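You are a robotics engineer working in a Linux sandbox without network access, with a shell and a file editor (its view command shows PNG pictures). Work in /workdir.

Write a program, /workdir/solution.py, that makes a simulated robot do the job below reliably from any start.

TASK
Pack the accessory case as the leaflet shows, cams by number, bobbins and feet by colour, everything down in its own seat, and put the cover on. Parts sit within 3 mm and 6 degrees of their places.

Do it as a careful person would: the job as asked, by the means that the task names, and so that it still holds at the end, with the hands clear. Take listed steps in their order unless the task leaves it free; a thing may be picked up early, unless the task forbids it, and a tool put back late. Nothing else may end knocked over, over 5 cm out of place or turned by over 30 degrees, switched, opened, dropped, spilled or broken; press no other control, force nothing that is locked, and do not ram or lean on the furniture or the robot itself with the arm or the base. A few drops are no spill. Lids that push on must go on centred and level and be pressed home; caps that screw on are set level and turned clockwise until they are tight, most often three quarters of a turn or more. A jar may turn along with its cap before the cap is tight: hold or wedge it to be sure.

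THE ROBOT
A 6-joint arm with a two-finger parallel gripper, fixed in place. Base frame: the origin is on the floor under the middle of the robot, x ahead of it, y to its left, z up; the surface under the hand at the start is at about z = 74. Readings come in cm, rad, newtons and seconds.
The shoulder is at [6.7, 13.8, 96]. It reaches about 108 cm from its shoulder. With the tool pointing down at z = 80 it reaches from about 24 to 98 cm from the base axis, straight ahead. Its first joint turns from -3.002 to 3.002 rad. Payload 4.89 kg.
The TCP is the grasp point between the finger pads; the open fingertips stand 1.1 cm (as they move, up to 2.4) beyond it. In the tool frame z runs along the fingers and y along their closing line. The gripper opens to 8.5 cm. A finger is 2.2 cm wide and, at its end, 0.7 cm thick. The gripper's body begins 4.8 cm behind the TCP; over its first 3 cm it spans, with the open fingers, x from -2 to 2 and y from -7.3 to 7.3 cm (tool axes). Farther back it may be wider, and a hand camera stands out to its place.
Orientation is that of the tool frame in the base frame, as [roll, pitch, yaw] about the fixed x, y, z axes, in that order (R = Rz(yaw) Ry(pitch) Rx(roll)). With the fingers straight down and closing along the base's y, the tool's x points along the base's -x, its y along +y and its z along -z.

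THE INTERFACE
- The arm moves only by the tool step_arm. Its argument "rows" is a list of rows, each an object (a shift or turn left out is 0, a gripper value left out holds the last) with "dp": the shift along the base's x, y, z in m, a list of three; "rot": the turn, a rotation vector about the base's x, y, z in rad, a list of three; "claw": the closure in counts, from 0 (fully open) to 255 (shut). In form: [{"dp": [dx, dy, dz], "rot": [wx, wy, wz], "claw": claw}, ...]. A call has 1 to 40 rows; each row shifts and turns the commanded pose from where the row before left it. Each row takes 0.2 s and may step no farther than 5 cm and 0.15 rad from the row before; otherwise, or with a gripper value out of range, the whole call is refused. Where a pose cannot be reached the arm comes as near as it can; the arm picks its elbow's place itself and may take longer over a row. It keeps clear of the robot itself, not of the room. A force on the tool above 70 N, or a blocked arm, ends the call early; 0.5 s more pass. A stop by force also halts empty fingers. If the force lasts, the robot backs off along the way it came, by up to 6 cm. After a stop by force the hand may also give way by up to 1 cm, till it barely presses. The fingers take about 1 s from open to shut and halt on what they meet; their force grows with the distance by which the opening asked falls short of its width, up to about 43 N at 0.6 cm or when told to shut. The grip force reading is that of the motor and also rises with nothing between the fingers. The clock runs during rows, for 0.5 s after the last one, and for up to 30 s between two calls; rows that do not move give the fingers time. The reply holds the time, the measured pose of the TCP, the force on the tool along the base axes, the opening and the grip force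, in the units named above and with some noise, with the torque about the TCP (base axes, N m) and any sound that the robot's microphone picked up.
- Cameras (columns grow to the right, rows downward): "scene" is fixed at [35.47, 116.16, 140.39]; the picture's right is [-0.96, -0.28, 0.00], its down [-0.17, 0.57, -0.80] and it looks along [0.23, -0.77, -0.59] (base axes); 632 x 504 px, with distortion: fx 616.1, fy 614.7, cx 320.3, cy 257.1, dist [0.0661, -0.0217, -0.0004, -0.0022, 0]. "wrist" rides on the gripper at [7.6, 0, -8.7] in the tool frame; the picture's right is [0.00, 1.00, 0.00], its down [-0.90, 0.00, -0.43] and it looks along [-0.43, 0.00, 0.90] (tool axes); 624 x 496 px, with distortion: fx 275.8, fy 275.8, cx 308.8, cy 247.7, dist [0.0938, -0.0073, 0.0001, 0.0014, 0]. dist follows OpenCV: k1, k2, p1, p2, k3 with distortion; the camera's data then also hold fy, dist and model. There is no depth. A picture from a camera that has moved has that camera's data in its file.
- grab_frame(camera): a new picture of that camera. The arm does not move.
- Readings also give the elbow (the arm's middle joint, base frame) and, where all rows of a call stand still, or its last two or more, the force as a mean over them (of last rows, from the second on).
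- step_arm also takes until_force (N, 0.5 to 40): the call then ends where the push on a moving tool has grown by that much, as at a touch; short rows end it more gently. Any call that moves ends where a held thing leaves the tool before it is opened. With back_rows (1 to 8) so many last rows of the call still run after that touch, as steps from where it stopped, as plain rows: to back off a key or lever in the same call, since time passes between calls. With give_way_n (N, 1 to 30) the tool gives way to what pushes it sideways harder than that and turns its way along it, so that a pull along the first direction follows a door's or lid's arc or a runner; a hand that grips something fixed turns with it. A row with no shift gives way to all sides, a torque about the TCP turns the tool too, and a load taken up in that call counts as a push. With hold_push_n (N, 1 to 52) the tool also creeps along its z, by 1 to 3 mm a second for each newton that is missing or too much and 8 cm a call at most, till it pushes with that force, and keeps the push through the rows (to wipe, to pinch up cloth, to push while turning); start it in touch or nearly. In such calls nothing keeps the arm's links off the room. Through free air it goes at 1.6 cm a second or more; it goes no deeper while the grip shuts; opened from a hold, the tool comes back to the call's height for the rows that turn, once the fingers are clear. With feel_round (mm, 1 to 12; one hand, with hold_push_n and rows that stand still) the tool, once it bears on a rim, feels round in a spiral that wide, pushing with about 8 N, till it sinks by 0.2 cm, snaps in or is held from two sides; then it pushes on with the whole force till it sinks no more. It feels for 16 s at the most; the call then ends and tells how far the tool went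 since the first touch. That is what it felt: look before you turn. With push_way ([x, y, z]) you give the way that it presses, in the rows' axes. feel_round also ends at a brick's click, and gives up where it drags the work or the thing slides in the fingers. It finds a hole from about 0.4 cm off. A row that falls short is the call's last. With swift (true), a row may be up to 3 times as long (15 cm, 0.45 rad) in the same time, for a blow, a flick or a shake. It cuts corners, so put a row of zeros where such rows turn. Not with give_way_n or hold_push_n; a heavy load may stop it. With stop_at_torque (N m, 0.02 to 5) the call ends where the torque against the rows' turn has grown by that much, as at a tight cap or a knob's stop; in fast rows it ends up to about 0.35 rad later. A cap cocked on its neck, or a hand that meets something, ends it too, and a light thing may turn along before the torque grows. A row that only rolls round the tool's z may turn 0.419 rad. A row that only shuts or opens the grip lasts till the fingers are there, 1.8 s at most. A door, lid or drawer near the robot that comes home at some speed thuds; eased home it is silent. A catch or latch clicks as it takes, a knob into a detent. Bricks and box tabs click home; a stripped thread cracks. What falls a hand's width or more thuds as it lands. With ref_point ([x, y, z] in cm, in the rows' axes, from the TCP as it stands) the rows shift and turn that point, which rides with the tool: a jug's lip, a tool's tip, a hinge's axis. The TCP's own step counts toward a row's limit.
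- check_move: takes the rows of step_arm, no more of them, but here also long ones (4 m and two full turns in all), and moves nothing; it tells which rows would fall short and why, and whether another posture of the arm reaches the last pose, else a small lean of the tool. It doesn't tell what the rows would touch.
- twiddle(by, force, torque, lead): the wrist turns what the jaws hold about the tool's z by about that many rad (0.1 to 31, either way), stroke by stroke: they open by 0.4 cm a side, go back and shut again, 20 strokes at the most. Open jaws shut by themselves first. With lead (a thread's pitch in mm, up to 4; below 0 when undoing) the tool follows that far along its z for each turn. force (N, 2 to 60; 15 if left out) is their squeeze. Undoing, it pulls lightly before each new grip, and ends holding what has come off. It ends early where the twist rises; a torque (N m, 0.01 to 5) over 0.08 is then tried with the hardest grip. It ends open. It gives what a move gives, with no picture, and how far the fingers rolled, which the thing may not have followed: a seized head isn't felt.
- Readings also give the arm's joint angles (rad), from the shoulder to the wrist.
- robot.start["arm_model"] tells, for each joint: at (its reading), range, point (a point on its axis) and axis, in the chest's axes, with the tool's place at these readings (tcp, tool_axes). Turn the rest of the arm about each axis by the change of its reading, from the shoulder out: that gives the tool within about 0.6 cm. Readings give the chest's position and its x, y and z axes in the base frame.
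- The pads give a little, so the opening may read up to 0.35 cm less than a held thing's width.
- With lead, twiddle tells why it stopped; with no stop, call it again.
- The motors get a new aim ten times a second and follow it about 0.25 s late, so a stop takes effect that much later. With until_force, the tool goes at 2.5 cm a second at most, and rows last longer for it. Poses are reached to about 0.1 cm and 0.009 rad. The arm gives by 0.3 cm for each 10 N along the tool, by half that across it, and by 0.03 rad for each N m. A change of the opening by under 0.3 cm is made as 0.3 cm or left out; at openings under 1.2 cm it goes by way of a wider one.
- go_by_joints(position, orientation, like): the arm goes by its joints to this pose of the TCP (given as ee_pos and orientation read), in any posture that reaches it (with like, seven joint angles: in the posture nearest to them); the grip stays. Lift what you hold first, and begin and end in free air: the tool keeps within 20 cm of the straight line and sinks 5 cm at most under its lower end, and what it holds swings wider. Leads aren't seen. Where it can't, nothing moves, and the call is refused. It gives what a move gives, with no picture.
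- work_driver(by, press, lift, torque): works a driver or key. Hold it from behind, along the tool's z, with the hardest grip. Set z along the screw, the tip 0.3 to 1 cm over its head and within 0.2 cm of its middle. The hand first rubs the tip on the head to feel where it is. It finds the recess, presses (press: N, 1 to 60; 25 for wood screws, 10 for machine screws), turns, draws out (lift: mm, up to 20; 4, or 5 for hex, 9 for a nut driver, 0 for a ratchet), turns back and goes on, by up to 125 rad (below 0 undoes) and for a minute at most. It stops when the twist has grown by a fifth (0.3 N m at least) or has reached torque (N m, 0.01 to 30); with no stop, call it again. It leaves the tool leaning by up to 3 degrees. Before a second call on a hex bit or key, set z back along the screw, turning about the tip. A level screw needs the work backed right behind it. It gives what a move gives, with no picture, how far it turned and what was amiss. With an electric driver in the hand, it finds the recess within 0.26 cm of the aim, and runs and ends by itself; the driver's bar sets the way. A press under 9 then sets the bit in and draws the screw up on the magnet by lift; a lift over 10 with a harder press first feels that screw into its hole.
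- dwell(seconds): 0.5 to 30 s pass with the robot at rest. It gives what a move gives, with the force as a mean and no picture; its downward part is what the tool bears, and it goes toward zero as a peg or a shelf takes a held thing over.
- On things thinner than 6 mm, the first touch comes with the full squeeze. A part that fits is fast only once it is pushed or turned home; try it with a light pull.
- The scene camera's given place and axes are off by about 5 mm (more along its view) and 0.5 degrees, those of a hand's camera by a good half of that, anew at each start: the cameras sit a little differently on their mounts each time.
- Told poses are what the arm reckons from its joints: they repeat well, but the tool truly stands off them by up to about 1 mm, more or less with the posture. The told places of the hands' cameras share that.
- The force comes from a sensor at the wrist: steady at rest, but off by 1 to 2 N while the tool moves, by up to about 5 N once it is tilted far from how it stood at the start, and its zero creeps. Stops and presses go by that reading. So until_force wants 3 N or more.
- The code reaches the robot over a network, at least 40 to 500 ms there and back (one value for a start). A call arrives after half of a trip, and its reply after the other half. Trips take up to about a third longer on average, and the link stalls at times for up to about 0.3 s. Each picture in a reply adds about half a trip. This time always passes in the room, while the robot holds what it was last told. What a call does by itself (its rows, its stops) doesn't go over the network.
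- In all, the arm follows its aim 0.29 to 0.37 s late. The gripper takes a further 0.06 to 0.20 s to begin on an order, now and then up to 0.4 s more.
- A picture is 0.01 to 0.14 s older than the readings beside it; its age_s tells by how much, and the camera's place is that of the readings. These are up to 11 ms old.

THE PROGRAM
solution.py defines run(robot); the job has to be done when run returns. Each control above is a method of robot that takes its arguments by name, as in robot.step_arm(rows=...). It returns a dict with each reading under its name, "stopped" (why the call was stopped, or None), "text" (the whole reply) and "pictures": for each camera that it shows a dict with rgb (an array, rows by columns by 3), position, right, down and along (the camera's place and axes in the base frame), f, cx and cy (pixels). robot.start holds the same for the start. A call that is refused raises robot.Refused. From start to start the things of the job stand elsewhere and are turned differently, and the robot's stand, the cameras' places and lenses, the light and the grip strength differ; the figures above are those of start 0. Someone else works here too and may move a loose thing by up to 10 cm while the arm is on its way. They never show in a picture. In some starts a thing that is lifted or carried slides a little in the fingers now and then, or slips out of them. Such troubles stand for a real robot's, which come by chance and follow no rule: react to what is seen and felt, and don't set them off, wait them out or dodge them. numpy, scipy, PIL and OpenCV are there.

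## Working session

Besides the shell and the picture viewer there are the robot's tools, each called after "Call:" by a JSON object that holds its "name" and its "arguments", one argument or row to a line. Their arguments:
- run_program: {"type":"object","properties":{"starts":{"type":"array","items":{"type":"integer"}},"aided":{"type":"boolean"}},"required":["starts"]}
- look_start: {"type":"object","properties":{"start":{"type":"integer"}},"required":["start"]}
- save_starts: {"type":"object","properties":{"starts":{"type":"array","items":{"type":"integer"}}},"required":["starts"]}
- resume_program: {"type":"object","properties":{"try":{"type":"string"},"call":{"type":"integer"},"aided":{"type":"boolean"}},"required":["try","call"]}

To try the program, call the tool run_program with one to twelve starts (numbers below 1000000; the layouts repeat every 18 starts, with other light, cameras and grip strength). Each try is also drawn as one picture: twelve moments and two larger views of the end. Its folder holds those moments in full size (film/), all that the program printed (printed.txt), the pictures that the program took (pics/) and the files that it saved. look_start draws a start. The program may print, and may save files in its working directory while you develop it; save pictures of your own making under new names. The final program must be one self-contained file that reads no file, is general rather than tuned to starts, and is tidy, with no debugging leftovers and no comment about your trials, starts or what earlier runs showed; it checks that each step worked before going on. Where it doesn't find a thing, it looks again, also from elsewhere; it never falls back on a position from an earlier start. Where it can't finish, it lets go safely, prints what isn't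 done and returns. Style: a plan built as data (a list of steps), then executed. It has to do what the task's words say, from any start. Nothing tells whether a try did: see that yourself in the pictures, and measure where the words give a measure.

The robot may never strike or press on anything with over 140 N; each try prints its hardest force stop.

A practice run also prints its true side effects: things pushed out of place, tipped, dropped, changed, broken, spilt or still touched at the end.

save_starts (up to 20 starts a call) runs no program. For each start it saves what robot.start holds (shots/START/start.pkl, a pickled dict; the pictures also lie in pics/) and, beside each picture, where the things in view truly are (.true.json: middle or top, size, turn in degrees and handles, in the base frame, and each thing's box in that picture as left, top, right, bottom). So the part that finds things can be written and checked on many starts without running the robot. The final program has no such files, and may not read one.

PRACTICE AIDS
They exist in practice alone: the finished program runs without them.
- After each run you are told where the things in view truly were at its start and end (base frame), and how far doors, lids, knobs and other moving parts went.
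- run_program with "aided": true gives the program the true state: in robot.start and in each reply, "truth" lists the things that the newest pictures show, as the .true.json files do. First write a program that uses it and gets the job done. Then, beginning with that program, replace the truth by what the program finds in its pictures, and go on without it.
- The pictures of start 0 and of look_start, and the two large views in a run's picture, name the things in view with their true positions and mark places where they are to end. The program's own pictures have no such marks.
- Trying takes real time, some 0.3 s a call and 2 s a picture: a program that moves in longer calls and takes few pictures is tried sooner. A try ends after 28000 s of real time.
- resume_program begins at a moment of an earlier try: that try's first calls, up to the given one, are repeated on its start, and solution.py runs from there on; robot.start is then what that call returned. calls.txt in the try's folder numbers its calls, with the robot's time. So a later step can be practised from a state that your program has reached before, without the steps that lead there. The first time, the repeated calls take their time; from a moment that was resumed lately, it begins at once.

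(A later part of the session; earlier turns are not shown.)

View /workdir/pics/o.png

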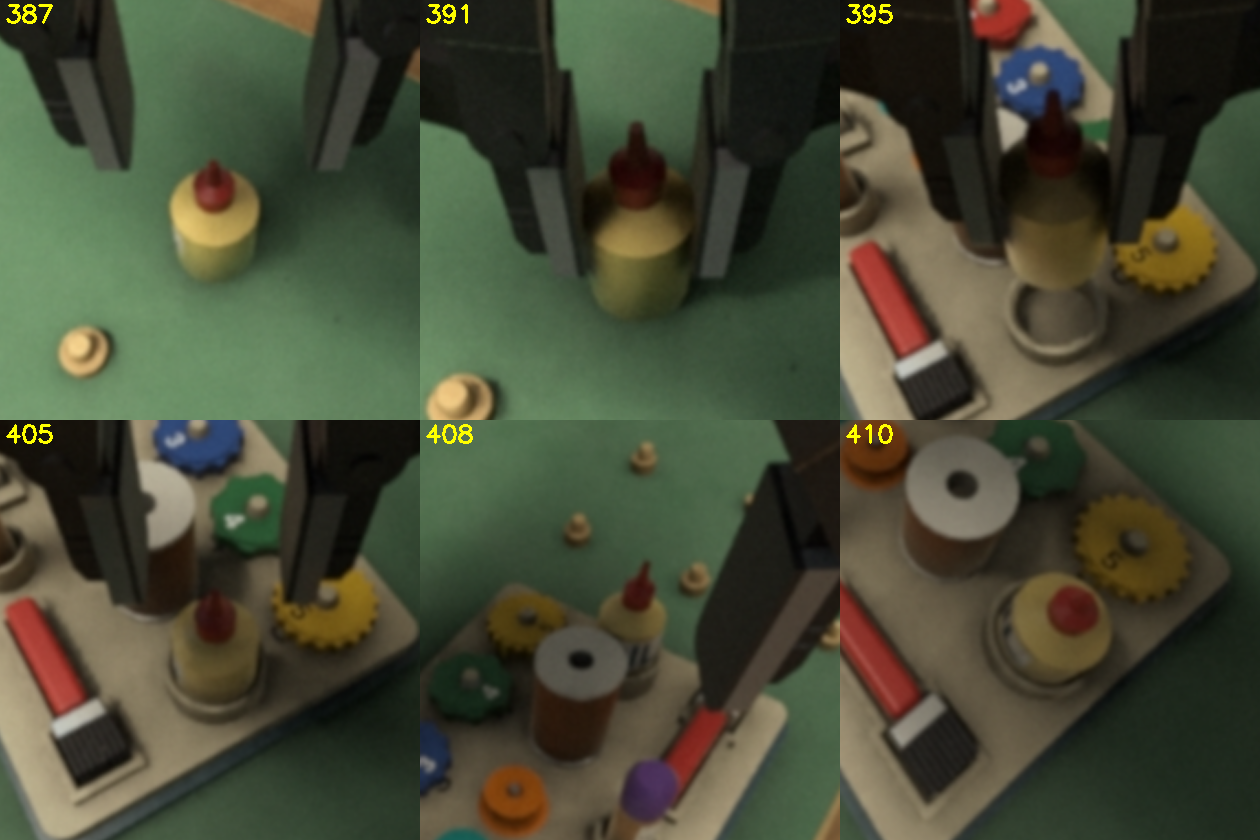

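```bash
cd /workdir; md5sum solution.py final_candidate_3.py; wc -l src/*; cat src/p6_finder.py
```

```text
31012b7bd87956f743afffd7c0b0dbc6  solution.py
31012b7bd87956f743afffd7c0b0dbc6  final_candidate_3.py
   297 src/p1_geom.py
   279 src/p2_models.py
   213 src/p3_vision.py
   146 src/p4_arm.py
   157 src/p5_world.py
   378 src/p6_finder.py
   225 src/p7_planner.py
   283 src/p8_scout.py
   294 src/p9_packer.py
  2272 total


# --------------------------------------------------------------------------------- finding things

def likeness(seen, paint, hue=0.17, light=0.4):
    """How well tones suit a paint that may lie in shade or be paled by glare (0 to 1)."""
    own = tones(PAINTS[paint])
    share = np.clip(seen[..., :2] @ own[:2] / (own[:2] @ own[:2] + 1e-3), 0.65, 1.1)
    brighter = (seen[..., 2] - own[2]) / 0.6
    gleam = light * (1.3 if paint in GLEAMING else 0.5)
    return np.exp(-0.5 * (norm(seen[..., :2] - share[..., None] * own[:2]) / hue) ** 2
                  - 0.5 * ((brighter - np.clip(brighter, -light, gleam)) / 0.3) ** 2)


def about_middle(kind, T, x):
    """The pose T, shifted by x[:3] and turned by x[3:6] about the thing's middle."""
    middle = carry(T, kind.shape.middle)
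    return pose(middle + x[:3], turn(x[3:6])) @ shifted(T, -middle)


class Finder:
    """Finds the things in pictures of the hand camera."""

    SURE, FAIR, LIKELY = 0.5, 0.42, 0.33
    SEEN, BLANK = 0.4, 0.025

    def __init__(self, world):
        self.world = world
        self.balance = np.ones(3)

    def set_balance(self, views):
        """Take the colour cast from the tray's plate."""
        bare = carry(self.world.pose("tray"), corners(np.arange(-10, 10, 0.5), (-2.0, 1.7, 5.8), (0,)))
        seen = np.vstack([view.sample(view.pixels(bare[view.sees(bare)])) for view in views])
        self.balance = np.array(PAINTS["plate"]) / np.median(seen, 0)

    def study(self, view):
        """Note the picture's tones under even light, and how unlike the floor around it each pixel is."""
        if view.tones is not None:
            return
        seen = tones(view.rgb * self.balance)
        size = seen.shape[1::-1]
        small = cv2.resize(seen, None, fx=0.25, fy=0.25, interpolation=cv2.INTER_AREA)
        mat = view.area(self.world.pose("board"), 15.0, 39.5, (0,))
        board = view.area(self.world.pose("board"), 15.6, 40.1, (-BOARD_HEIGHT, 0))
        plate, inner = (view.area(self.world.pose("tray"), a, a - 4, (0,)) for a in (10.7, 10.2))
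        floors = (("wood", ~mat), ("mat", board & ~inner), ("plate", plate))
        distance, light = np.full(seen.shape[:2], 9, np.float32), np.zeros(seen.shape[:2], np.float32)
        for paint, mask in floors:
            own = tones(PAINTS[paint])
            floor, scale = np.zeros_like(small) + own, np.array([0.1, 0.1, 0.5])
            inside = cv2.resize(mask.astype(np.float32), small.shape[1::-1], interpolation=cv2.INTER_AREA)
            for _ in range(3):
                weight = (inside * np.exp(-0.5 * norm((small - floor) / scale) ** 2))[..., None].astype(np.float32)
                floor = ((cv2.GaussianBlur(weight * small, (0, 0), 4) + 1e-3 * own)
                         / (cv2.GaussianBlur(weight, (0, 0), 4)[..., None] + 1e-3))
                scale = np.array([0.06, 0.06, 0.2])
            floor = cv2.resize(floor, size)
            off = seen - floor
            here = np.hypot(norm(off[..., :2]) / 0.11, off[..., 2] / np.where(off[..., 2] < 0, 0.42, 0.25))
            distance[mask] = np.minimum(distance, here)[mask]
            light[mask] = np.clip(floor[..., 2] - own[2], -0.45, 0.2)[mask]
        view.tones = seen - light[..., None] * Z.astype(np.float32)
        view.unusual = distance ** 4 / (distance ** 4 + 1)
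        rim = board & ~mat
        view.unusual[rim] *= 1 - 0.7 * likeness(view.tones[rim], "wood", 0.2, 1.2)

    def known_paints(self, view, name):
        """For each paint, the pixels that show a known thing of it, other than the one named; None is any paint."""
        masks = defaultdict(lambda: np.zeros(view.rgb.shape[:2], np.uint8))
        for value, solid in zip((1, 0), TRAY_BASE.solids):
            view.shade(masks[None], carry(self.world.pose("tray"), solid.points), value)
        hand = (hand_shape(view.gap, False), view.tool)
        for shape, T in self.world.others(name, "board", "leaflet", "cover") + [hand]:
            for solid in shape.solids:
                if solid.paint not in ("plate", "case"):
                    view.shade(masks[solid.paint], carry(T, solid.skin), 1)
        for skin, _, _ in (self.world.skins[tall] for tall in ("leaflet", "cover") if tall in self.world.skins):
            view.shade(masks[None], skin[skin[:, 2] > self.world.pose("board")[2, 3] + 2.5], 1)
            for paint in ("grey", "case"):
                view.shade(masks[paint], skin, 1)
        return {paint: cv2.dilate(mask, np.ones((7, 7))) > 0 for paint, mask in masks.items()}

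    def study_for(self, kind, view):
        """Note which pixels are free to show the kind, and which are strange: unlike the floor and the known things."""
        self.study(view)
        if view.studied_for == (kind, self.world.changes):
            return
        masks = self.known_paints(view, kind.name)
        view.studied_for, view.free, view.strange = (kind, self.world.changes), ~masks.pop(None), view.unusual.copy()
        for known, mask in masks.items():
            seen = view.tones[mask & view.free]
            like = np.max([likeness(seen, paint, 0.22, 0.8) for paint in kind.shape.paints], 0)
            explained = np.minimum(1, 1.4 * likeness(seen, known, 0.22, 1.5) / (like + 0.02))
            view.strange[mask & view.free] *= 1 - explained ** 2

    def evidence(self, kind, view):
        """For each of the kind's paints: up to 1 where a pixel shows it, down to -1 where it shows an unlike floor."""
        self.study_for(kind, view)
        maps, empty = [], 1 - 0.6 * view.unusual - 0.4 * view.strange
        for paint in kind.shape.paints:
            like = likeness(view.tones, paint, 0.22, 0.8)
            maps.append(view.free * (view.strange * (1.2 * like - 0.2) - empty * (1 - 0.85 * like ** 2)))
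        return np.stack(maps, -1).astype(np.float32)

    def new_edges(self, kind, view):
        """Above zero near the edges on the tray that no known thing accounts for; colours tell little there."""
        slope = np.hypot(*(norm(np.gradient(view.rgb, axis=axis)) for axis in (0, 1))) / (norm(view.rgb) + 30)
        new = view.area(self.world.pose("tray"), 10.6, 6.6, (0, 2)).astype(np.float32)
        for shape, T in self.world.others(kind.name, "board", *FURNITURE):
            u, v = view.edges(shape, T)[1].round().astype(int).T
            new[v, u] = 0
        return cv2.GaussianBlur(cv2.erode(new, np.ones((5, 5))) * (4 * clarity(slope) - 0.8), (0, 0), 1.5)

    def spots(self, kind, evidence):
        """Places where the kind's colours show, the strongest first; a colour that the floor has counts little."""
        found, board = [], self.world.pose("board")
        for view, maps in evidence.items():
            size = 0.45 * kind.shape.radius * view.focal[0] / (view.camera[2, 3] - board[2, 3])
            shown = np.atleast_3d(cv2.GaussianBlur(np.maximum(maps, 0), (0, 0), size))
            against = np.atleast_3d(cv2.blur(np.maximum(-maps, 0), (int(8 * size),) * 2))
            weights = list(kind.shape.paints.values()) * (against + 0.1) ** 2
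            strength = np.exp(np.average(np.log(shown + 0.005), -1, weights))
            peaks = (strength == ndimage.maximum_filter(strength, 15)) & (strength > 0.025)
            for v, u in np.argwhere(peaks):
                ray = view.ray((u, v))
                for lift in (TRAY_HEIGHT + 0.5, 0):
                    reach = (board[2, 3] + lift + 0.7 * kind.shape.middle[2] - view.camera[2, 3]) / min(ray[2], -0.01)
                    spot = view.camera[:3, 3] + reach * ray
                    if self.world.over_tray(spot, 0):
                        break
                x, y, _ = carry(inv(board), spot)
                if reach < 55 and -50 < x < 32 and abs(y) < 60:
                    found.append((strength[v, u], spot))
        return [spot for _, spot in sorted(found, key=lambda item: -item[0])]

    def witnesses(self, kind, views, point):
        """The pictures that show a place best."""
        around = point + 0.6 * kind.shape.radius * np.array([X, -X, Y, -Y, 0 * Z, 0.5 * Z])
        others = self.world.standing(kind.name)
        worth = [view.sees(around, others).mean() ** 3 * 30 / norm(point - view.camera[:3, 3]) for view in views]
        return [views[k] for k in np.argsort(worth)[::-1][:3] if worth[k] > 0.3 * max(worth) > 0.02]

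    def attitudes(self, kind, anyhow):
        """Poses with the middle over the origin: at rest on the floor or, with anyhow, turned every way."""
        if anyhow:
            k = np.arange(60)
            height = 1 - (k + 0.5) / 30
            radius = np.sqrt(1 - height ** 2)
            downs = np.c_[radius * np.cos(2.4 * k), radius * np.sin(2.4 * k), height]
            if kind.round:
                downs = [(0, np.sin(a), -np.cos(a)) for a in np.arange(0, 3.0 if kind.flip is None else 1.6, 0.26)]
        for rest in kind.rests(downs if anyhow else kind.downs):
            count = 1 if kind.round and abs(rest[2, 2]) > 0.99 else 16 if anyhow else 24
            for yaw in np.arange(count) * 2 * np.pi / count:
                yield pose(R=turn(Z * yaw)) @ rest

    def levels(self, kind, point, radius):
        """The heights at which the kind can rest about a point."""
        levels = self.world.floors(point, radius)
        return levels + [self.world.pose("board")[2, 3] + kind.stand] * (kind.stand > 0)

    def guesses(self, kind, evidence, views, spot, anyhow):
        """The poses near a spot whose outlines cover the kind's colours best."""
        shape, half = kind.shape, 22
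        cell = shape.radius / (half - 2)
        steps = np.arange(-19, 20) * 1.5 * cell
        levels = self.levels(kind, spot, 3)
        on_tray = len(views) > 1 and self.world.over_tray(spot, 1)
        if anyhow or on_tray:
            levels = min(levels) + np.arange(0, 3.7, 0.3)
        places = corners(spot[0] + steps, spot[1] + steps, levels)
        frames = []
        for view in views:
            along = unit(spot - view.camera[:3, 3])
            right = unit(np.cross(view.camera[:3, 1], along))
            back = inv(pose(view.camera[:3, 3], np.c_[right, np.cross(along, right), along]))
            depth = norm(spot - view.camera[:3, 3])
            across = np.arange(-3 * half, 3 * half + 1) * cell
            uv = view.pixels(carry(inv(back), np.stack(np.broadcast_arrays(across, across[:, None], depth), -1)))
            maps = np.dstack([evidence[view]] + ([self.new_edges(kind, view)] if on_tray else []))
            patch = view.sample(uv, maps) * view.inside(uv)[..., None]
            frames.append((patch.astype(np.float32), back, depth / cell))

        def flat(points, back, focal):
            points = carry(back, points)
            return points[:, :2] / points[:, 2:] * focal

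        found, lookups, colours = [], {}, list(shape.paints)
        for attitude in self.attitudes(kind, anyhow):
            height = round(carry(attitude, shape.middle)[2], 1)
            T, total = shifted(attitude, spot - Z * height), 0
            for k, (patch, back, focal) in enumerate(frames):
                look = np.zeros((2 * half + 1, 2 * half + 1, len(colours)), np.float32)
                for solid in sorted(shape.solids, key=lambda solid: -carry(back @ T, solid.middle)[2]):
                    fill(look, flat(solid.points, back @ T, focal) + half,
                         [float(paint == solid.paint) for paint in colours])
                if on_tray:
                    look = np.dstack([look, cv2.morphologyEx(look.max(-1), cv2.MORPH_GRADIENT, np.ones((3, 3)))])
                if (k, height) not in lookups:
                    at = np.clip(flat(places + Z * height, back, focal).round() + 2 * half, 0, 4 * half).astype(int)
                    lookups[k, height] = at[:, 1] * (4 * half + 1) + at[:, 0]
                total = total + cv2.matchTemplate(patch, look, cv2.TM_CCORR).ravel()[lookups[k, height]]
            found.append((total.max(), shifted(attitude, places[total.argmax()])))
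        best = []
        for worth, T in sorted(found, key=lambda item: -item[0]):
            if worth <= 0 and not on_tray or len(best) == (8 if anyhow else 5):
                break
            if all(kind.difference(T, other)[1] > 0.45 for other in best):
                best.append(T)
        return best

    def fit(self, kind, views, T, spread, reaches):
        sightings = [Sighting(view, kind.shape, lambda x, view=view: (view.camera, about_middle(kind, T, x)),
                              self.world.screens(kind.name)) for view in views]
        x, share, count = fit_edges(sightings, spread, reaches)
        return about_middle(kind, T, x), share * min(1, count / (25 * len(views)))

    def outline(self, kind, view, T):
        """A picture of the thing at this pose that holds the numbers of its paints, from 1."""
        self.study(view)
        label = np.zeros(view.rgb.shape[:2], np.uint8)
        for solid in sorted(kind.shape.solids, key=lambda solid: -norm(carry(T, solid.middle) - view.camera[:3, 3])):
            view.shade(label, carry(T, solid.points), list(kind.shape.paints).index(solid.paint) + 1)
        return label

    def contrast(self, kind, views, T):
        """How much more unlike the floor the pictures are inside the thing's outline than just outside it."""
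        marks = []
        for view in views:
            self.study_for(kind, view)
            label, free = self.outline(kind, view, T), view.free
            inside = np.minimum(label, 1)
            around = (cv2.dilate(inside, np.ones((13, 13))) - cv2.dilate(inside, np.ones((5, 5)))) > 0
            if (inside * free).sum() > 10 and around.any():
                floor = np.median(view.tones[around], 0)
                telling = np.array([0] + [1.1 - likeness(floor, paint, 0.22, 0.8) for paint in kind.shape.paints])
                marks.append(np.average(view.strange, weights=telling[label] * free)
                             - (view.strange * free)[around].mean())
        return max(0.0, np.mean(marks)) if marks else 0.0

    def colour(self, kind, views, T):
        """How well the colours inside the thing's outline suit its paints (0 to 1)."""
        marks = []
        for view in views:
            label = self.outline(kind, view, T)
            for solid in hand_shape(view.gap, False).solids:
                view.shade(label, carry(view.tool, solid.points), 0)
            mark = count = 0
            for k, paint in enumerate(kind.shape.paints):
                seen = view.tones[cv2.erode((label == k + 1).astype(np.uint8), np.ones((3, 3))) > 0]
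                if len(seen) > 8:
                    lit = seen[np.argsort(seen[:, 2])[len(seen) * 4 // 10:len(seen) * 9 // 10]].mean(0)
                    mark, count = mark + len(seen) ** 0.5 * likeness(lit, paint), count + len(seen) ** 0.5
            if count:
                marks.append(mark / count)
        return (max(marks) + np.mean(marks)) / 2 if marks else 0.0

    def read_numeral(self, kind, views, T):
        """The pose turned so that the number is where the pictures show it, or on the back of a blank face."""
        x, y, z = kind.numeral
        readings = []
        for face in (T, T @ half_turn(X, kind.shape.middle)):
            rings = np.array([carry(face, circle(0, 0, z, np.hypot(x, y) + 0.1 * k, 72)) for k in range(-2, 3)])
            inks, least = [np.zeros(72)], self.BLANK + 0.005 * face[2, 2]
            for view in views:
                if unit(view.camera[:3, 3] - face[:3, 3]) @ face[:3, 2] > 0.3:
                    seen = view.sees(rings.reshape(-1, 3), self.world.screens(kind.name)).reshape(5, 72)
                    light = np.log(view.sample(view.pixels(rings))[..., 1] + 12)
                    ink = abs(light - ndimage.median_filter(light, (1, 23), mode="wrap")) - 0.05
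                    inks.append(ndimage.gaussian_filter1d((seen * ink.clip(0, 0.5)).mean(0), 3, mode="wrap"))
                    least *= not seen.all()
            if np.max(inks) > self.BLANK:
                face = face @ pose(R=turn(Z * ((np.sum(inks, 0).argmax() + 0.5) * np.pi / 36 - np.arctan2(y, x))))
            readings.append((max(least, np.max(inks)), face))
        return max(readings, key=lambda reading: reading[0])[1]

    def window_suits(self, kind, views, T):
        """False where the pictures show a foot's sole with a window that it should not have, or without its own."""
        marks = []
        for view in views:
            eye = carry(inv(T), view.camera[:3, 3])
            points = corners((-0.33, 0.33), (-1.28, -0.78, -0.25), (0.26 if eye[2] > 0 else -0.01,))
            if abs(unit(eye)[2]) > 0.35 and (view.sees(carry(T, points)) & ~kind.shape.hides(points, eye, -0.01)).all():
                seen = view.sample(view.pixels(carry(T, points)), view.tones).reshape(2, 3, 3)
                marks.append(norm(seen[:, 1] - (seen[:, 0] + seen[:, 2]) / 2).mean())
        return not marks or (np.mean(marks) > 0.07) == kind.window

    def agreement(self, kind, views, T, share):
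        """How well a pose agrees with the pictures (0 to 1), given the share of its edges that they show."""
        on_tray = self.world.over_tray(carry(T, kind.shape.middle), 0.5)
        colour = self.colour(kind, views, T)
        score = (share * colour * (share if on_tray else self.contrast(kind, views, T))) ** 0.5 * share ** 0.25
        return score * (1 if on_tray or kind.window is None or self.window_suits(kind, views, T) else 0.5)

    def track(self, kind, views, T, reaches=(6, 4, 3, 2, 1.5), yaw=0.15):
        """Fit a pose that is nearly right, at the same height. Returns it and the share of its edges that show."""
        return self.fit(kind, views, T, [0.3, 0.3, FIXED, FIXED, FIXED, yaw], reaches)

    def gauge(self, kind, views, T):
        """As track, but the height and the tilt are measured too."""
        return self.fit(kind, views, T, [0.3, 0.3, 0.3, 0.2, 0.2, 0.15], (4, 3, 3, 2, 1.5))

    def shows_through(self, kind, views, T):
        """The share of the tray's edges behind a thing at this pose that the pictures show all the same."""
        tray, marks = self.world.pose("tray"), []
        for view in views:
            points, uv, normals = view.edges(TRAY, tray, self.world.standing(kind.name))
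            behind = kind.shape.hides(carry(inv(T) @ tray, points), carry(inv(T), view.camera[:3, 3]), -0.12)
            miss, clear = view.nearest_edges(uv[behind], normals[behind], 1.5)
            marks += list(clear * np.exp(-(miss / 1.3) ** 2))
        return np.mean(marks) if marks else 0.4

    def verify(self, kind, views, T):
        """The pose of a part that should be at T on the tray, measured anew; None if the pictures do not show it."""
        level, share = self.track(kind, views, T, (3, 2, 1.5))
        if len(views) > 1:
            tilted, better = self.gauge(kind, views, T)
            if better > share + 0.06:
                level, share = tilted, better - 0.06
        return level if share - 0.4 * self.shows_through(kind, views, level) > 0.25 else None

    def refine(self, kind, views, T, anyhow=False):
        """Fit a rough pose to the pictures. Returns it and its agreement."""
        anyhow |= len(views) > 1 and self.world.over_tray(carry(T, kind.shape.middle), 0)
        tilt = 0.3 if anyhow else FIXED
        T, share = self.fit(kind, views, T, [0.5, 0.5, 0.4 if len(views) > 1 else FIXED, tilt, tilt, 0.3], (5, 4, 3, 2))
        if kind.numeral:
            T = self.read_numeral(kind, views, T)
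        bottom = carry(T, kind.shape.vertices)[:, 2].min()
        levels = self.levels(kind, carry(T, kind.shape.middle), 1)
        level = min(levels, key=lambda level: abs(level - bottom))
        resting = abs(level - bottom) < 0.3 and not anyhow
        T = shifted(T, Z * (level - bottom) * resting)
        T, share = self.fit(kind, views, T, [0.3, 0.3, FIXED if resting else 0.2, tilt, tilt, 0.2], (3, 2, 1.5))
        sunk = min(levels) - carry(T, kind.shape.vertices)[:, 2].min()
        return T, self.agreement(kind, views, T, share) * (1 if resting else np.interp(sunk, (0.3, 1.2), (0.9, 0.6)))

    def polish(self, kind, views, T, score):
        """Fit anew from poses round about T, and keep what agrees best."""
        for step in np.random.default_rng(0).normal(0, 0.22, (14, 6)):
            T, score = max((T, score), self.refine(kind, views, about_middle(kind, T, step), True), key=agreement_of)
        return T, score

    def findings(self, kind, views, near, anyhow):
        """The likeliest places, or those near a point, each with the best pose there and its agreement."""
        evidence = {view: self.evidence(kind, view) for view in views}
        spots, tried = self.spots(kind, evidence), []
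        if near is not None:
            spots = [spot for spot in spots if norm((spot - near)[:2]) < 4] + [near]
        for spot in spots:
            if len(tried) < (4 if anyhow else 10) and all(norm(spot - other) > kind.shape.radius for other in tried):
                tried.append(spot)
                witnesses = self.witnesses(kind, views, spot)
                guesses = self.guesses(kind, evidence, witnesses, spot, anyhow) if witnesses else []
                if guesses:
                    yield max((self.refine(kind, witnesses, T, anyhow) for T in guesses), key=agreement_of)

    def search(self, kind, views, near=None, anyhow=False):
        """The kind's likeliest pose in the pictures, and how well it agrees with them."""
        best = (None, 0.0)
        for number, found in enumerate(self.findings(kind, views, near, anyhow)):
            best = max(best, found, key=agreement_of)
            if best[1] > self.SURE and number > 0:
                break
        return best

    def leads(self, kind, views):
        """The places that are worth a closer look, the best first; the one with the strongest colours always is."""
        found = [(max(score, 0.21 * (number == 0)), carry(T, kind.shape.middle))
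                 for number, (T, score) in enumerate(self.findings(kind, views, None, False))]
        return [point for score, point in sorted(found, key=lambda item: -item[0])[:3] if score > 0.2]

    def is_bare(self, view, points, known):
        """Whether a picture shows nothing at some points of the floor but the floor and the (shape, pose) pairs."""
        self.study(view)
        strange = points[view.sample(view.pixels(points), view.unusual) > 0.5]
        return view.sees(points).all() and view.sees(strange, known).sum() < 2
```

```bash
cd /workdir; cat src/p9_packer.py
```

```text
# ------------------------------------------------------------------------------------- the packer

def gripped(kind, tool, T, hold):
    """The pose that a thing at T takes when the pads have centred it and turned its faces to theirs."""
    relative = inv(tool) @ T
    middle = carry(relative, kind.shape.middle)
    middle[1] = carry(hold, kind.shape.middle)[1]
    R = turn(Y * rotvec(relative[:3, :3] @ hold[:3, :3].T)[1]) @ hold[:3, :3]
    return tool @ pose(middle - R @ kind.shape.middle, R)


def next_offset(misses, spread):
    """The sideways offset that most likely finds a narrow opening, given those at which a thing stood on its rim."""
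    grid = corners(*[np.linspace(-3, 3, 25) * spread] * 2, (0,))
    chance = np.exp(-norm(grid) / spread)
    for miss in misses:
        chance *= 1 - 0.85 * np.exp(-(abs(grid - miss)[:, :2].max(1) / spread) ** 4)
    return grid[(np.exp(-(abs(grid[:, None] - grid).max(-1) / spread) ** 4) @ chance).argmax()]


class Packer(Scout):
    """Does the steps of the plan. cover_place is where the cover waits, in the board's frame; goes counts the tries."""

    TRIES, COVER_TRIES = 15, 6
    PRESS, PULL = 22, 2.4

    def __init__(self, robot):
        super().__init__(robot)
        self.planner = Planner(self.world)
        self.home, self.cover_place, self.goes = self.arm.aim, None, Counter()

    def rise(self):
        self.arm.move(self.world.hover(self.arm.aim, self.arm.gap, self.load), 1.5)

    def holds(self, grip):
        return self.arm.gap > max(0, grip.width - grip.squeeze) + 0.15

    def hover_over(self, kind, transfer):
        """Bring the open hand over a thing. Returns the thing's pose as a picture from there shows it."""
        T = self.world.pose(kind.name)
        self.arm.fingers(transfer.opening)
        self.travel(self.world.hover(T @ transfer.approach, transfer.opening))
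        view = self.look()
        self.watch_cover(view)
        if transfer.grip.rough:
            return T
        seen, share = self.finder.track(kind, [view], T)
        apart, angle = kind.difference(seen, T)
        if share < Finder.SEEN or apart > 0.6 or angle > 0.25:
            raise Trouble("it is not where it was")
        self.world.put(kind.name, kind.shape, seen)
        return seen

    def grasp(self, kind, transfer, T):
        """Close the fingers on the thing at T. Returns its pose in the tool frame, as a picture shows it."""
        grip, tool = transfer.grip, T @ transfer.approach
        self.arm.move(shifted(tool, Z * (self.arm.aim - tool)[2, 3]))
        self.arm.feel(tool, 6)
        if self.arm.tool[2, 3] - tool[2, 3] > (0.7 if grip.rough else 0.3):
            raise Trouble("the hand met something on its way down")
        self.arm.fingers(grip.width - grip.squeeze)
        hold, got = transfer.hold, self.holds(grip)
        if got and not grip.rough:
            view = self.look()
            held, share = self.finder.track(kind, [view], gripped(kind, view.tool, tool @ hold, hold),
                                            (4, 3, 2, 1.5), FIXED)
            hold, got = inv(view.tool) @ held, share > Finder.LIKELY and abs(self.arm.gap - grip.width + 0.15) < 0.4
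        if not got:
            self.arm.fingers(transfer.opening)
            raise Trouble("the fingers did not get it")
        return hold

    def pick(self, kind, transfer):
        T = self.hover_over(kind, transfer)
        unloaded = self.arm.force[2]
        self.load = (kind.shape, self.grasp(kind, transfer, T))
        self.world.drop(kind.name)
        if kind.stand and abs(T[2, 3] - self.world.pose("board")[2, 3] - kind.stand) < 0.1 and T[2, 2] > 0.99:
            self.world.put(f"{kind.name}'s stand", STAND, T)
        self.arm.feel(shifted(self.arm.aim, Z * 1.0), 12)
        if not self.holds(transfer.grip):
            raise Trouble("the fingers did not keep it")
        if kind.name in PARTS and unloaded - self.arm.force[2] > self.PULL:
            self.arm.feel(T @ transfer.approach, 6)
            self.release(kind, transfer.grip, T)
            raise Trouble("it does not come free")

    def follow_load(self, kind, grip, view, has_slid=False):
        """Check in a picture that the thing is still held, and note how it has slid. Returns whether it has.

        Once it has slid, smaller signs of a further slide are believed.
        """
        hold = self.load[1]
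        pivot, down = carry(hold, grip.point), -view.tool[2, :3]

        def slid(x):
            return pose(pivot + x[0] * X + x[1] * Y + x[2] * down, turn(x[3:])) @ shifted(hold, -pivot)

        def best_fit(spread, reaches, tilts):
            fits = [fit_edges([sighting], spread, reaches, (0, 0, drop, 0, tilt, 0))
                    for drop in (0, 0.3, 0.6, 0.9) for tilt in tilts]
            return max(fits, key=lambda fit: fit[1] - 0.05 * norm(fit[0]))[:2]

        sighting = Sighting(view, kind.shape, lambda x: (view.camera, view.tool @ slid(x)))
        if kind.name == "cover":
            x, share = best_fit([0.3, 0.2, 0.4, 0.02, 0.15, 0.02], (8, 6, 4, 3, 2, 1.5), (0, 0.15, -0.15))
        else:
            x = np.zeros(6)
            _, share, count = fit_edges([sighting], [0.03, 0.03] + [FIXED] * 4, (2, 1.5))
            for give, tilts, gain in ((FIXED, (0,), 0.08), (0.2, (0, 0.15, -0.15), 0.12 if count > 70 else 0.25)):
                moved, better = best_fit([0.03, 0.03, 0.5, FIXED, give, FIXED], (4, 3, 2, 1.5), tilts)
                marked = moved[2] > 0.15 or abs(moved[4]) > 0.075
                if better > share + gain and marked or better > share + gain / 2 and has_slid:
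                    x, share = moved, better
        if share < 0.25 or not self.holds(grip):
            raise Trouble("it has slipped in the fingers")
        self.load = (kind.shape, slid(x))
        return x.any()

    def lower(self, kind, tool):
        """Lower the held thing by touch till the tool has this pose. Returns how far above that it stopped."""
        above = shifted(tool, Z * (kind.entry + 0.35))
        self.arm.move(shifted(tool, Z * max(kind.entry + 0.35, (self.arm.aim - tool)[2, 3])))
        if not self.arm.feel(above, 6):
            self.arm.settle(above)
            force, stride = (4.5, 0.07) if kind.entry < 0.5 else (7, 0.15)
            self.arm.feel(shifted(self.arm.aim, -Z * (kind.entry + 0.6)), force, stride)
        return self.arm.tool[2, 3] - tool[2, 3]

    def probe(self, kind, goal, misses):
        """Lower the held thing to its goal. If it comes to stand on a rim, note where, and lift it off again.

        Returns how far above the goal it stopped, and whether that is inside the seat.
        """
        offset = next_offset(misses, 0.07 if kind.entry < 0.5 else 0.11)
        short = self.lower(kind, shifted(goal @ inv(self.load[1]), offset))
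        inside = short < np.clip(kind.entry - 0.5, 0.2, 1.0)
        if not inside:
            misses.append(carry(self.arm.tool @ self.load[1], kind.shape.middle) - carry(goal, kind.shape.middle))
            self.arm.move(shifted(self.arm.aim, Z * max(0.5, kind.entry + 0.7 - short)), 0.4)
        return short, inside

    def release(self, kind, grip, T, rooms=()):
        """Let go of the thing, which should now be at T, by the first of the rooms that the hand has, and rise."""
        width = self.arm.gap + 0.2 if grip.rough else max(grip.width, self.arm.gap)
        free = [room for room in rooms if self.world.clearance(hand_shape(width + room), self.arm.tool) > 0.1]
        self.arm.fingers(width + (free + [Planner.RELEASE])[0])
        self.load = None
        self.world.put(kind.name, kind.shape, T)
        self.doubt(kind)
        self.arm.feel(shifted(self.arm.aim, Z * 1.5), 12)
        self.rise()

    def insert(self, kind, transfer):
        """Put the held part into its seat."""
        goal, has_slid, misses, blocked = self.world.pose("tray") @ transfer.goal, False, [], 0
        for _ in range(12):
            if norm((goal @ inv(self.load[1]) - self.arm.aim)[:2, 3]) > 1.5:
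                self.travel(self.world.hover(goal @ inv(self.load[1]), self.arm.gap, self.load))
            view = self.look()
            if self.follow_load(kind, transfer.grip, view, has_slid):
                has_slid, misses = True, []
            self.follow_tray([view], unless_within=0.12 if misses else 0)
            goal = self.world.pose("tray") @ transfer.goal
            if norm((goal @ inv(self.load[1]) - self.arm.aim)[:2, 3]) <= 1.5:
                short, inside = self.probe(kind, goal, misses)
                if inside:
                    break
                blocked += short > kind.entry + 0.4
                if blocked == 3:
                    raise Trouble("something is in its way")
        else:
            raise Trouble("it does not go into its seat")
        self.release(kind, transfer.grip, goal)
        view = self.look()
        self.watch_cover(view)
        self.follow_tray([view])
        if short < 0.13 and not has_slid:
            self.confirm(kind, [view])

    def cap(self, kind, transfer):
        """Put the held cover on and press it home."""
        goal, misses = self.world.pose("tray") @ transfer.goal, []
        self.travel(self.world.hover(goal @ inv(self.load[1]), self.arm.gap, self.load))
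        for _ in range(8):
            self.follow_load(kind, transfer.grip, self.look())
            short, inside = self.probe(kind, goal, misses)
            if inside:
                self.arm.feel(shifted(self.arm.aim, -Z * 1.3), self.PRESS, 0.12)
                return self.release(kind, transfer.grip, goal)
            if short > kind.entry + 1.0:
                break
        raise Trouble("it does not go onto the tray")

    def set_down(self, kind, grip, goal):
        """Lower the held thing by touch to a pose on the board."""
        self.travel(self.world.hover(goal @ inv(self.load[1]), self.arm.gap, self.load))
        self.arm.feel(shifted(goal @ inv(self.load[1]), -Z * 0.4), 4)
        self.release(kind, grip, goal, (3.0, 2.0, 1.2))

    def recover(self, kind, grip, origin):
        """After a trouble: set down what is still held, take the hand up, and doubt where the thing is."""
        self.doubt(kind)
        if self.load is not None:
            board, back = self.world.pose("board"), (origin - self.arm.tool[:3, 3])[:2]
            overrun = min(6, norm(back)) if self.arm.reading["stopped"] else 0
            self.doubts[kind.name] = np.r_[self.arm.tool[:2, 3] + unit(back) * overrun, board[2, 3] + 1]
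            self.arm.call([{}])
            if self.holds(grip):
                resting = kind.grounded((inv(board) @ self.arm.aim @ self.load[1])[:3, :3])
                for goal in ([self.cover_place] if kind.name == "cover" else
                             [shifted(resting, spot) for spot in self.free_spots(kind)]):
                    if self.load is not None and self.holds(grip):
                        with contextlib.suppress(Trouble):
                            self.set_down(kind, grip, board @ goal)
            if self.load is not None and self.holds(grip):
                self.arm.feel(shifted(self.arm.aim, Z * (board[2, 3] - BOARD_HEIGHT - self.arm.aim[2, 3])), 4)
                self.release(kind, grip, self.arm.tool @ self.load[1])
            self.load = None
        self.rise()

    def bring(self, transfer):
        """Do one transfer, and find where the thing has ended. Returns whether the fingers got hold of it."""
        kind = transfer.kind
        origin, got = self.world.pose(kind.name)[:3, 3], False
        try:
            self.pick(kind, transfer)
            got = True
            if transfer.onto == "board":
                self.set_down(kind, transfer.grip, self.world.pose("board") @ transfer.goal)
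            elif kind.name == "cover":
                self.cap(kind, transfer)
            else:
                self.insert(kind, transfer)
        except Trouble as trouble:
            print(f"{kind.name}: {trouble}")
            self.planner.failed[kind.name].append(transfer)
            self.recover(kind, transfer.grip, origin)
        self.seek(kind)
        return got

    def pack(self, name):
        """Bring one part to its seat, in as many goes as it takes."""
        kind, misses = KINDS[name], 0
        self.seek(kind)
        while not self.in_seat(kind):
            self.goes[name] += 1
            if self.goes[name] > self.TRIES:
                raise Trouble("it would not go to its seat")
            self.seek(KINDS["cover"])
            T = self.world.pose(name)
            awkward = self.vague.get(name, False) or (self.world.over_tray(T[:3, 3], 0) and kind.tilt(T) > 0.7)
            transfer = self.planner.plan(kind, self.free_spots(kind), awkward != (misses % 3 == 2))
            if transfer.kind.name == "cover":
                self.cover_place = transfer.goal
            misses = 0 if self.bring(transfer) else misses + 1
            if transfer.kind is not kind:
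                self.doubt(kind)
                self.seek(kind)

    def check_parts(self):
        """Look at the packed tray from three sides, and pack anew what is not down in its seat."""
        for rounds_left in (2, 1, 0):
            views = self.look_at_tray(22, [(0.6, 0.5), (2.5, 0.5), (1.57, 0.1)])
            self.follow_tray(views)
            missing = [name for name in PARTS if not self.confirm(KINDS[name], views)]
            if not missing:
                return
            for name in missing * (rounds_left > 0):
                with contextlib.suppress(Trouble):
                    self.pack(name)
        raise Trouble("not in its seat: " + ", ".join(missing))

    def close(self):
        """Put the cover on; after a failed go, put it aside and check the parts again."""
        cover = KINDS["cover"]
        self.seek(cover)
        self.cover_place = inv(self.world.pose("board")) @ self.world.pose("cover")
        for go in range(self.COVER_TRIES):
            if self.world.over_tray(self.world.pose("cover")[:3, 3], 6):
                self.bring(self.planner.plan_cover(self.cover_place, "board"))
            else:
                if go > 0:
                    self.check_parts()
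                self.bring(self.planner.plan_cover(cover.seat, "tray"))
            if self.in_seat(cover):
                return
        raise Trouble("it would not go on")

    def withdraw(self):
        """Take the hand back up to where it began."""
        self.travel(self.home)
```

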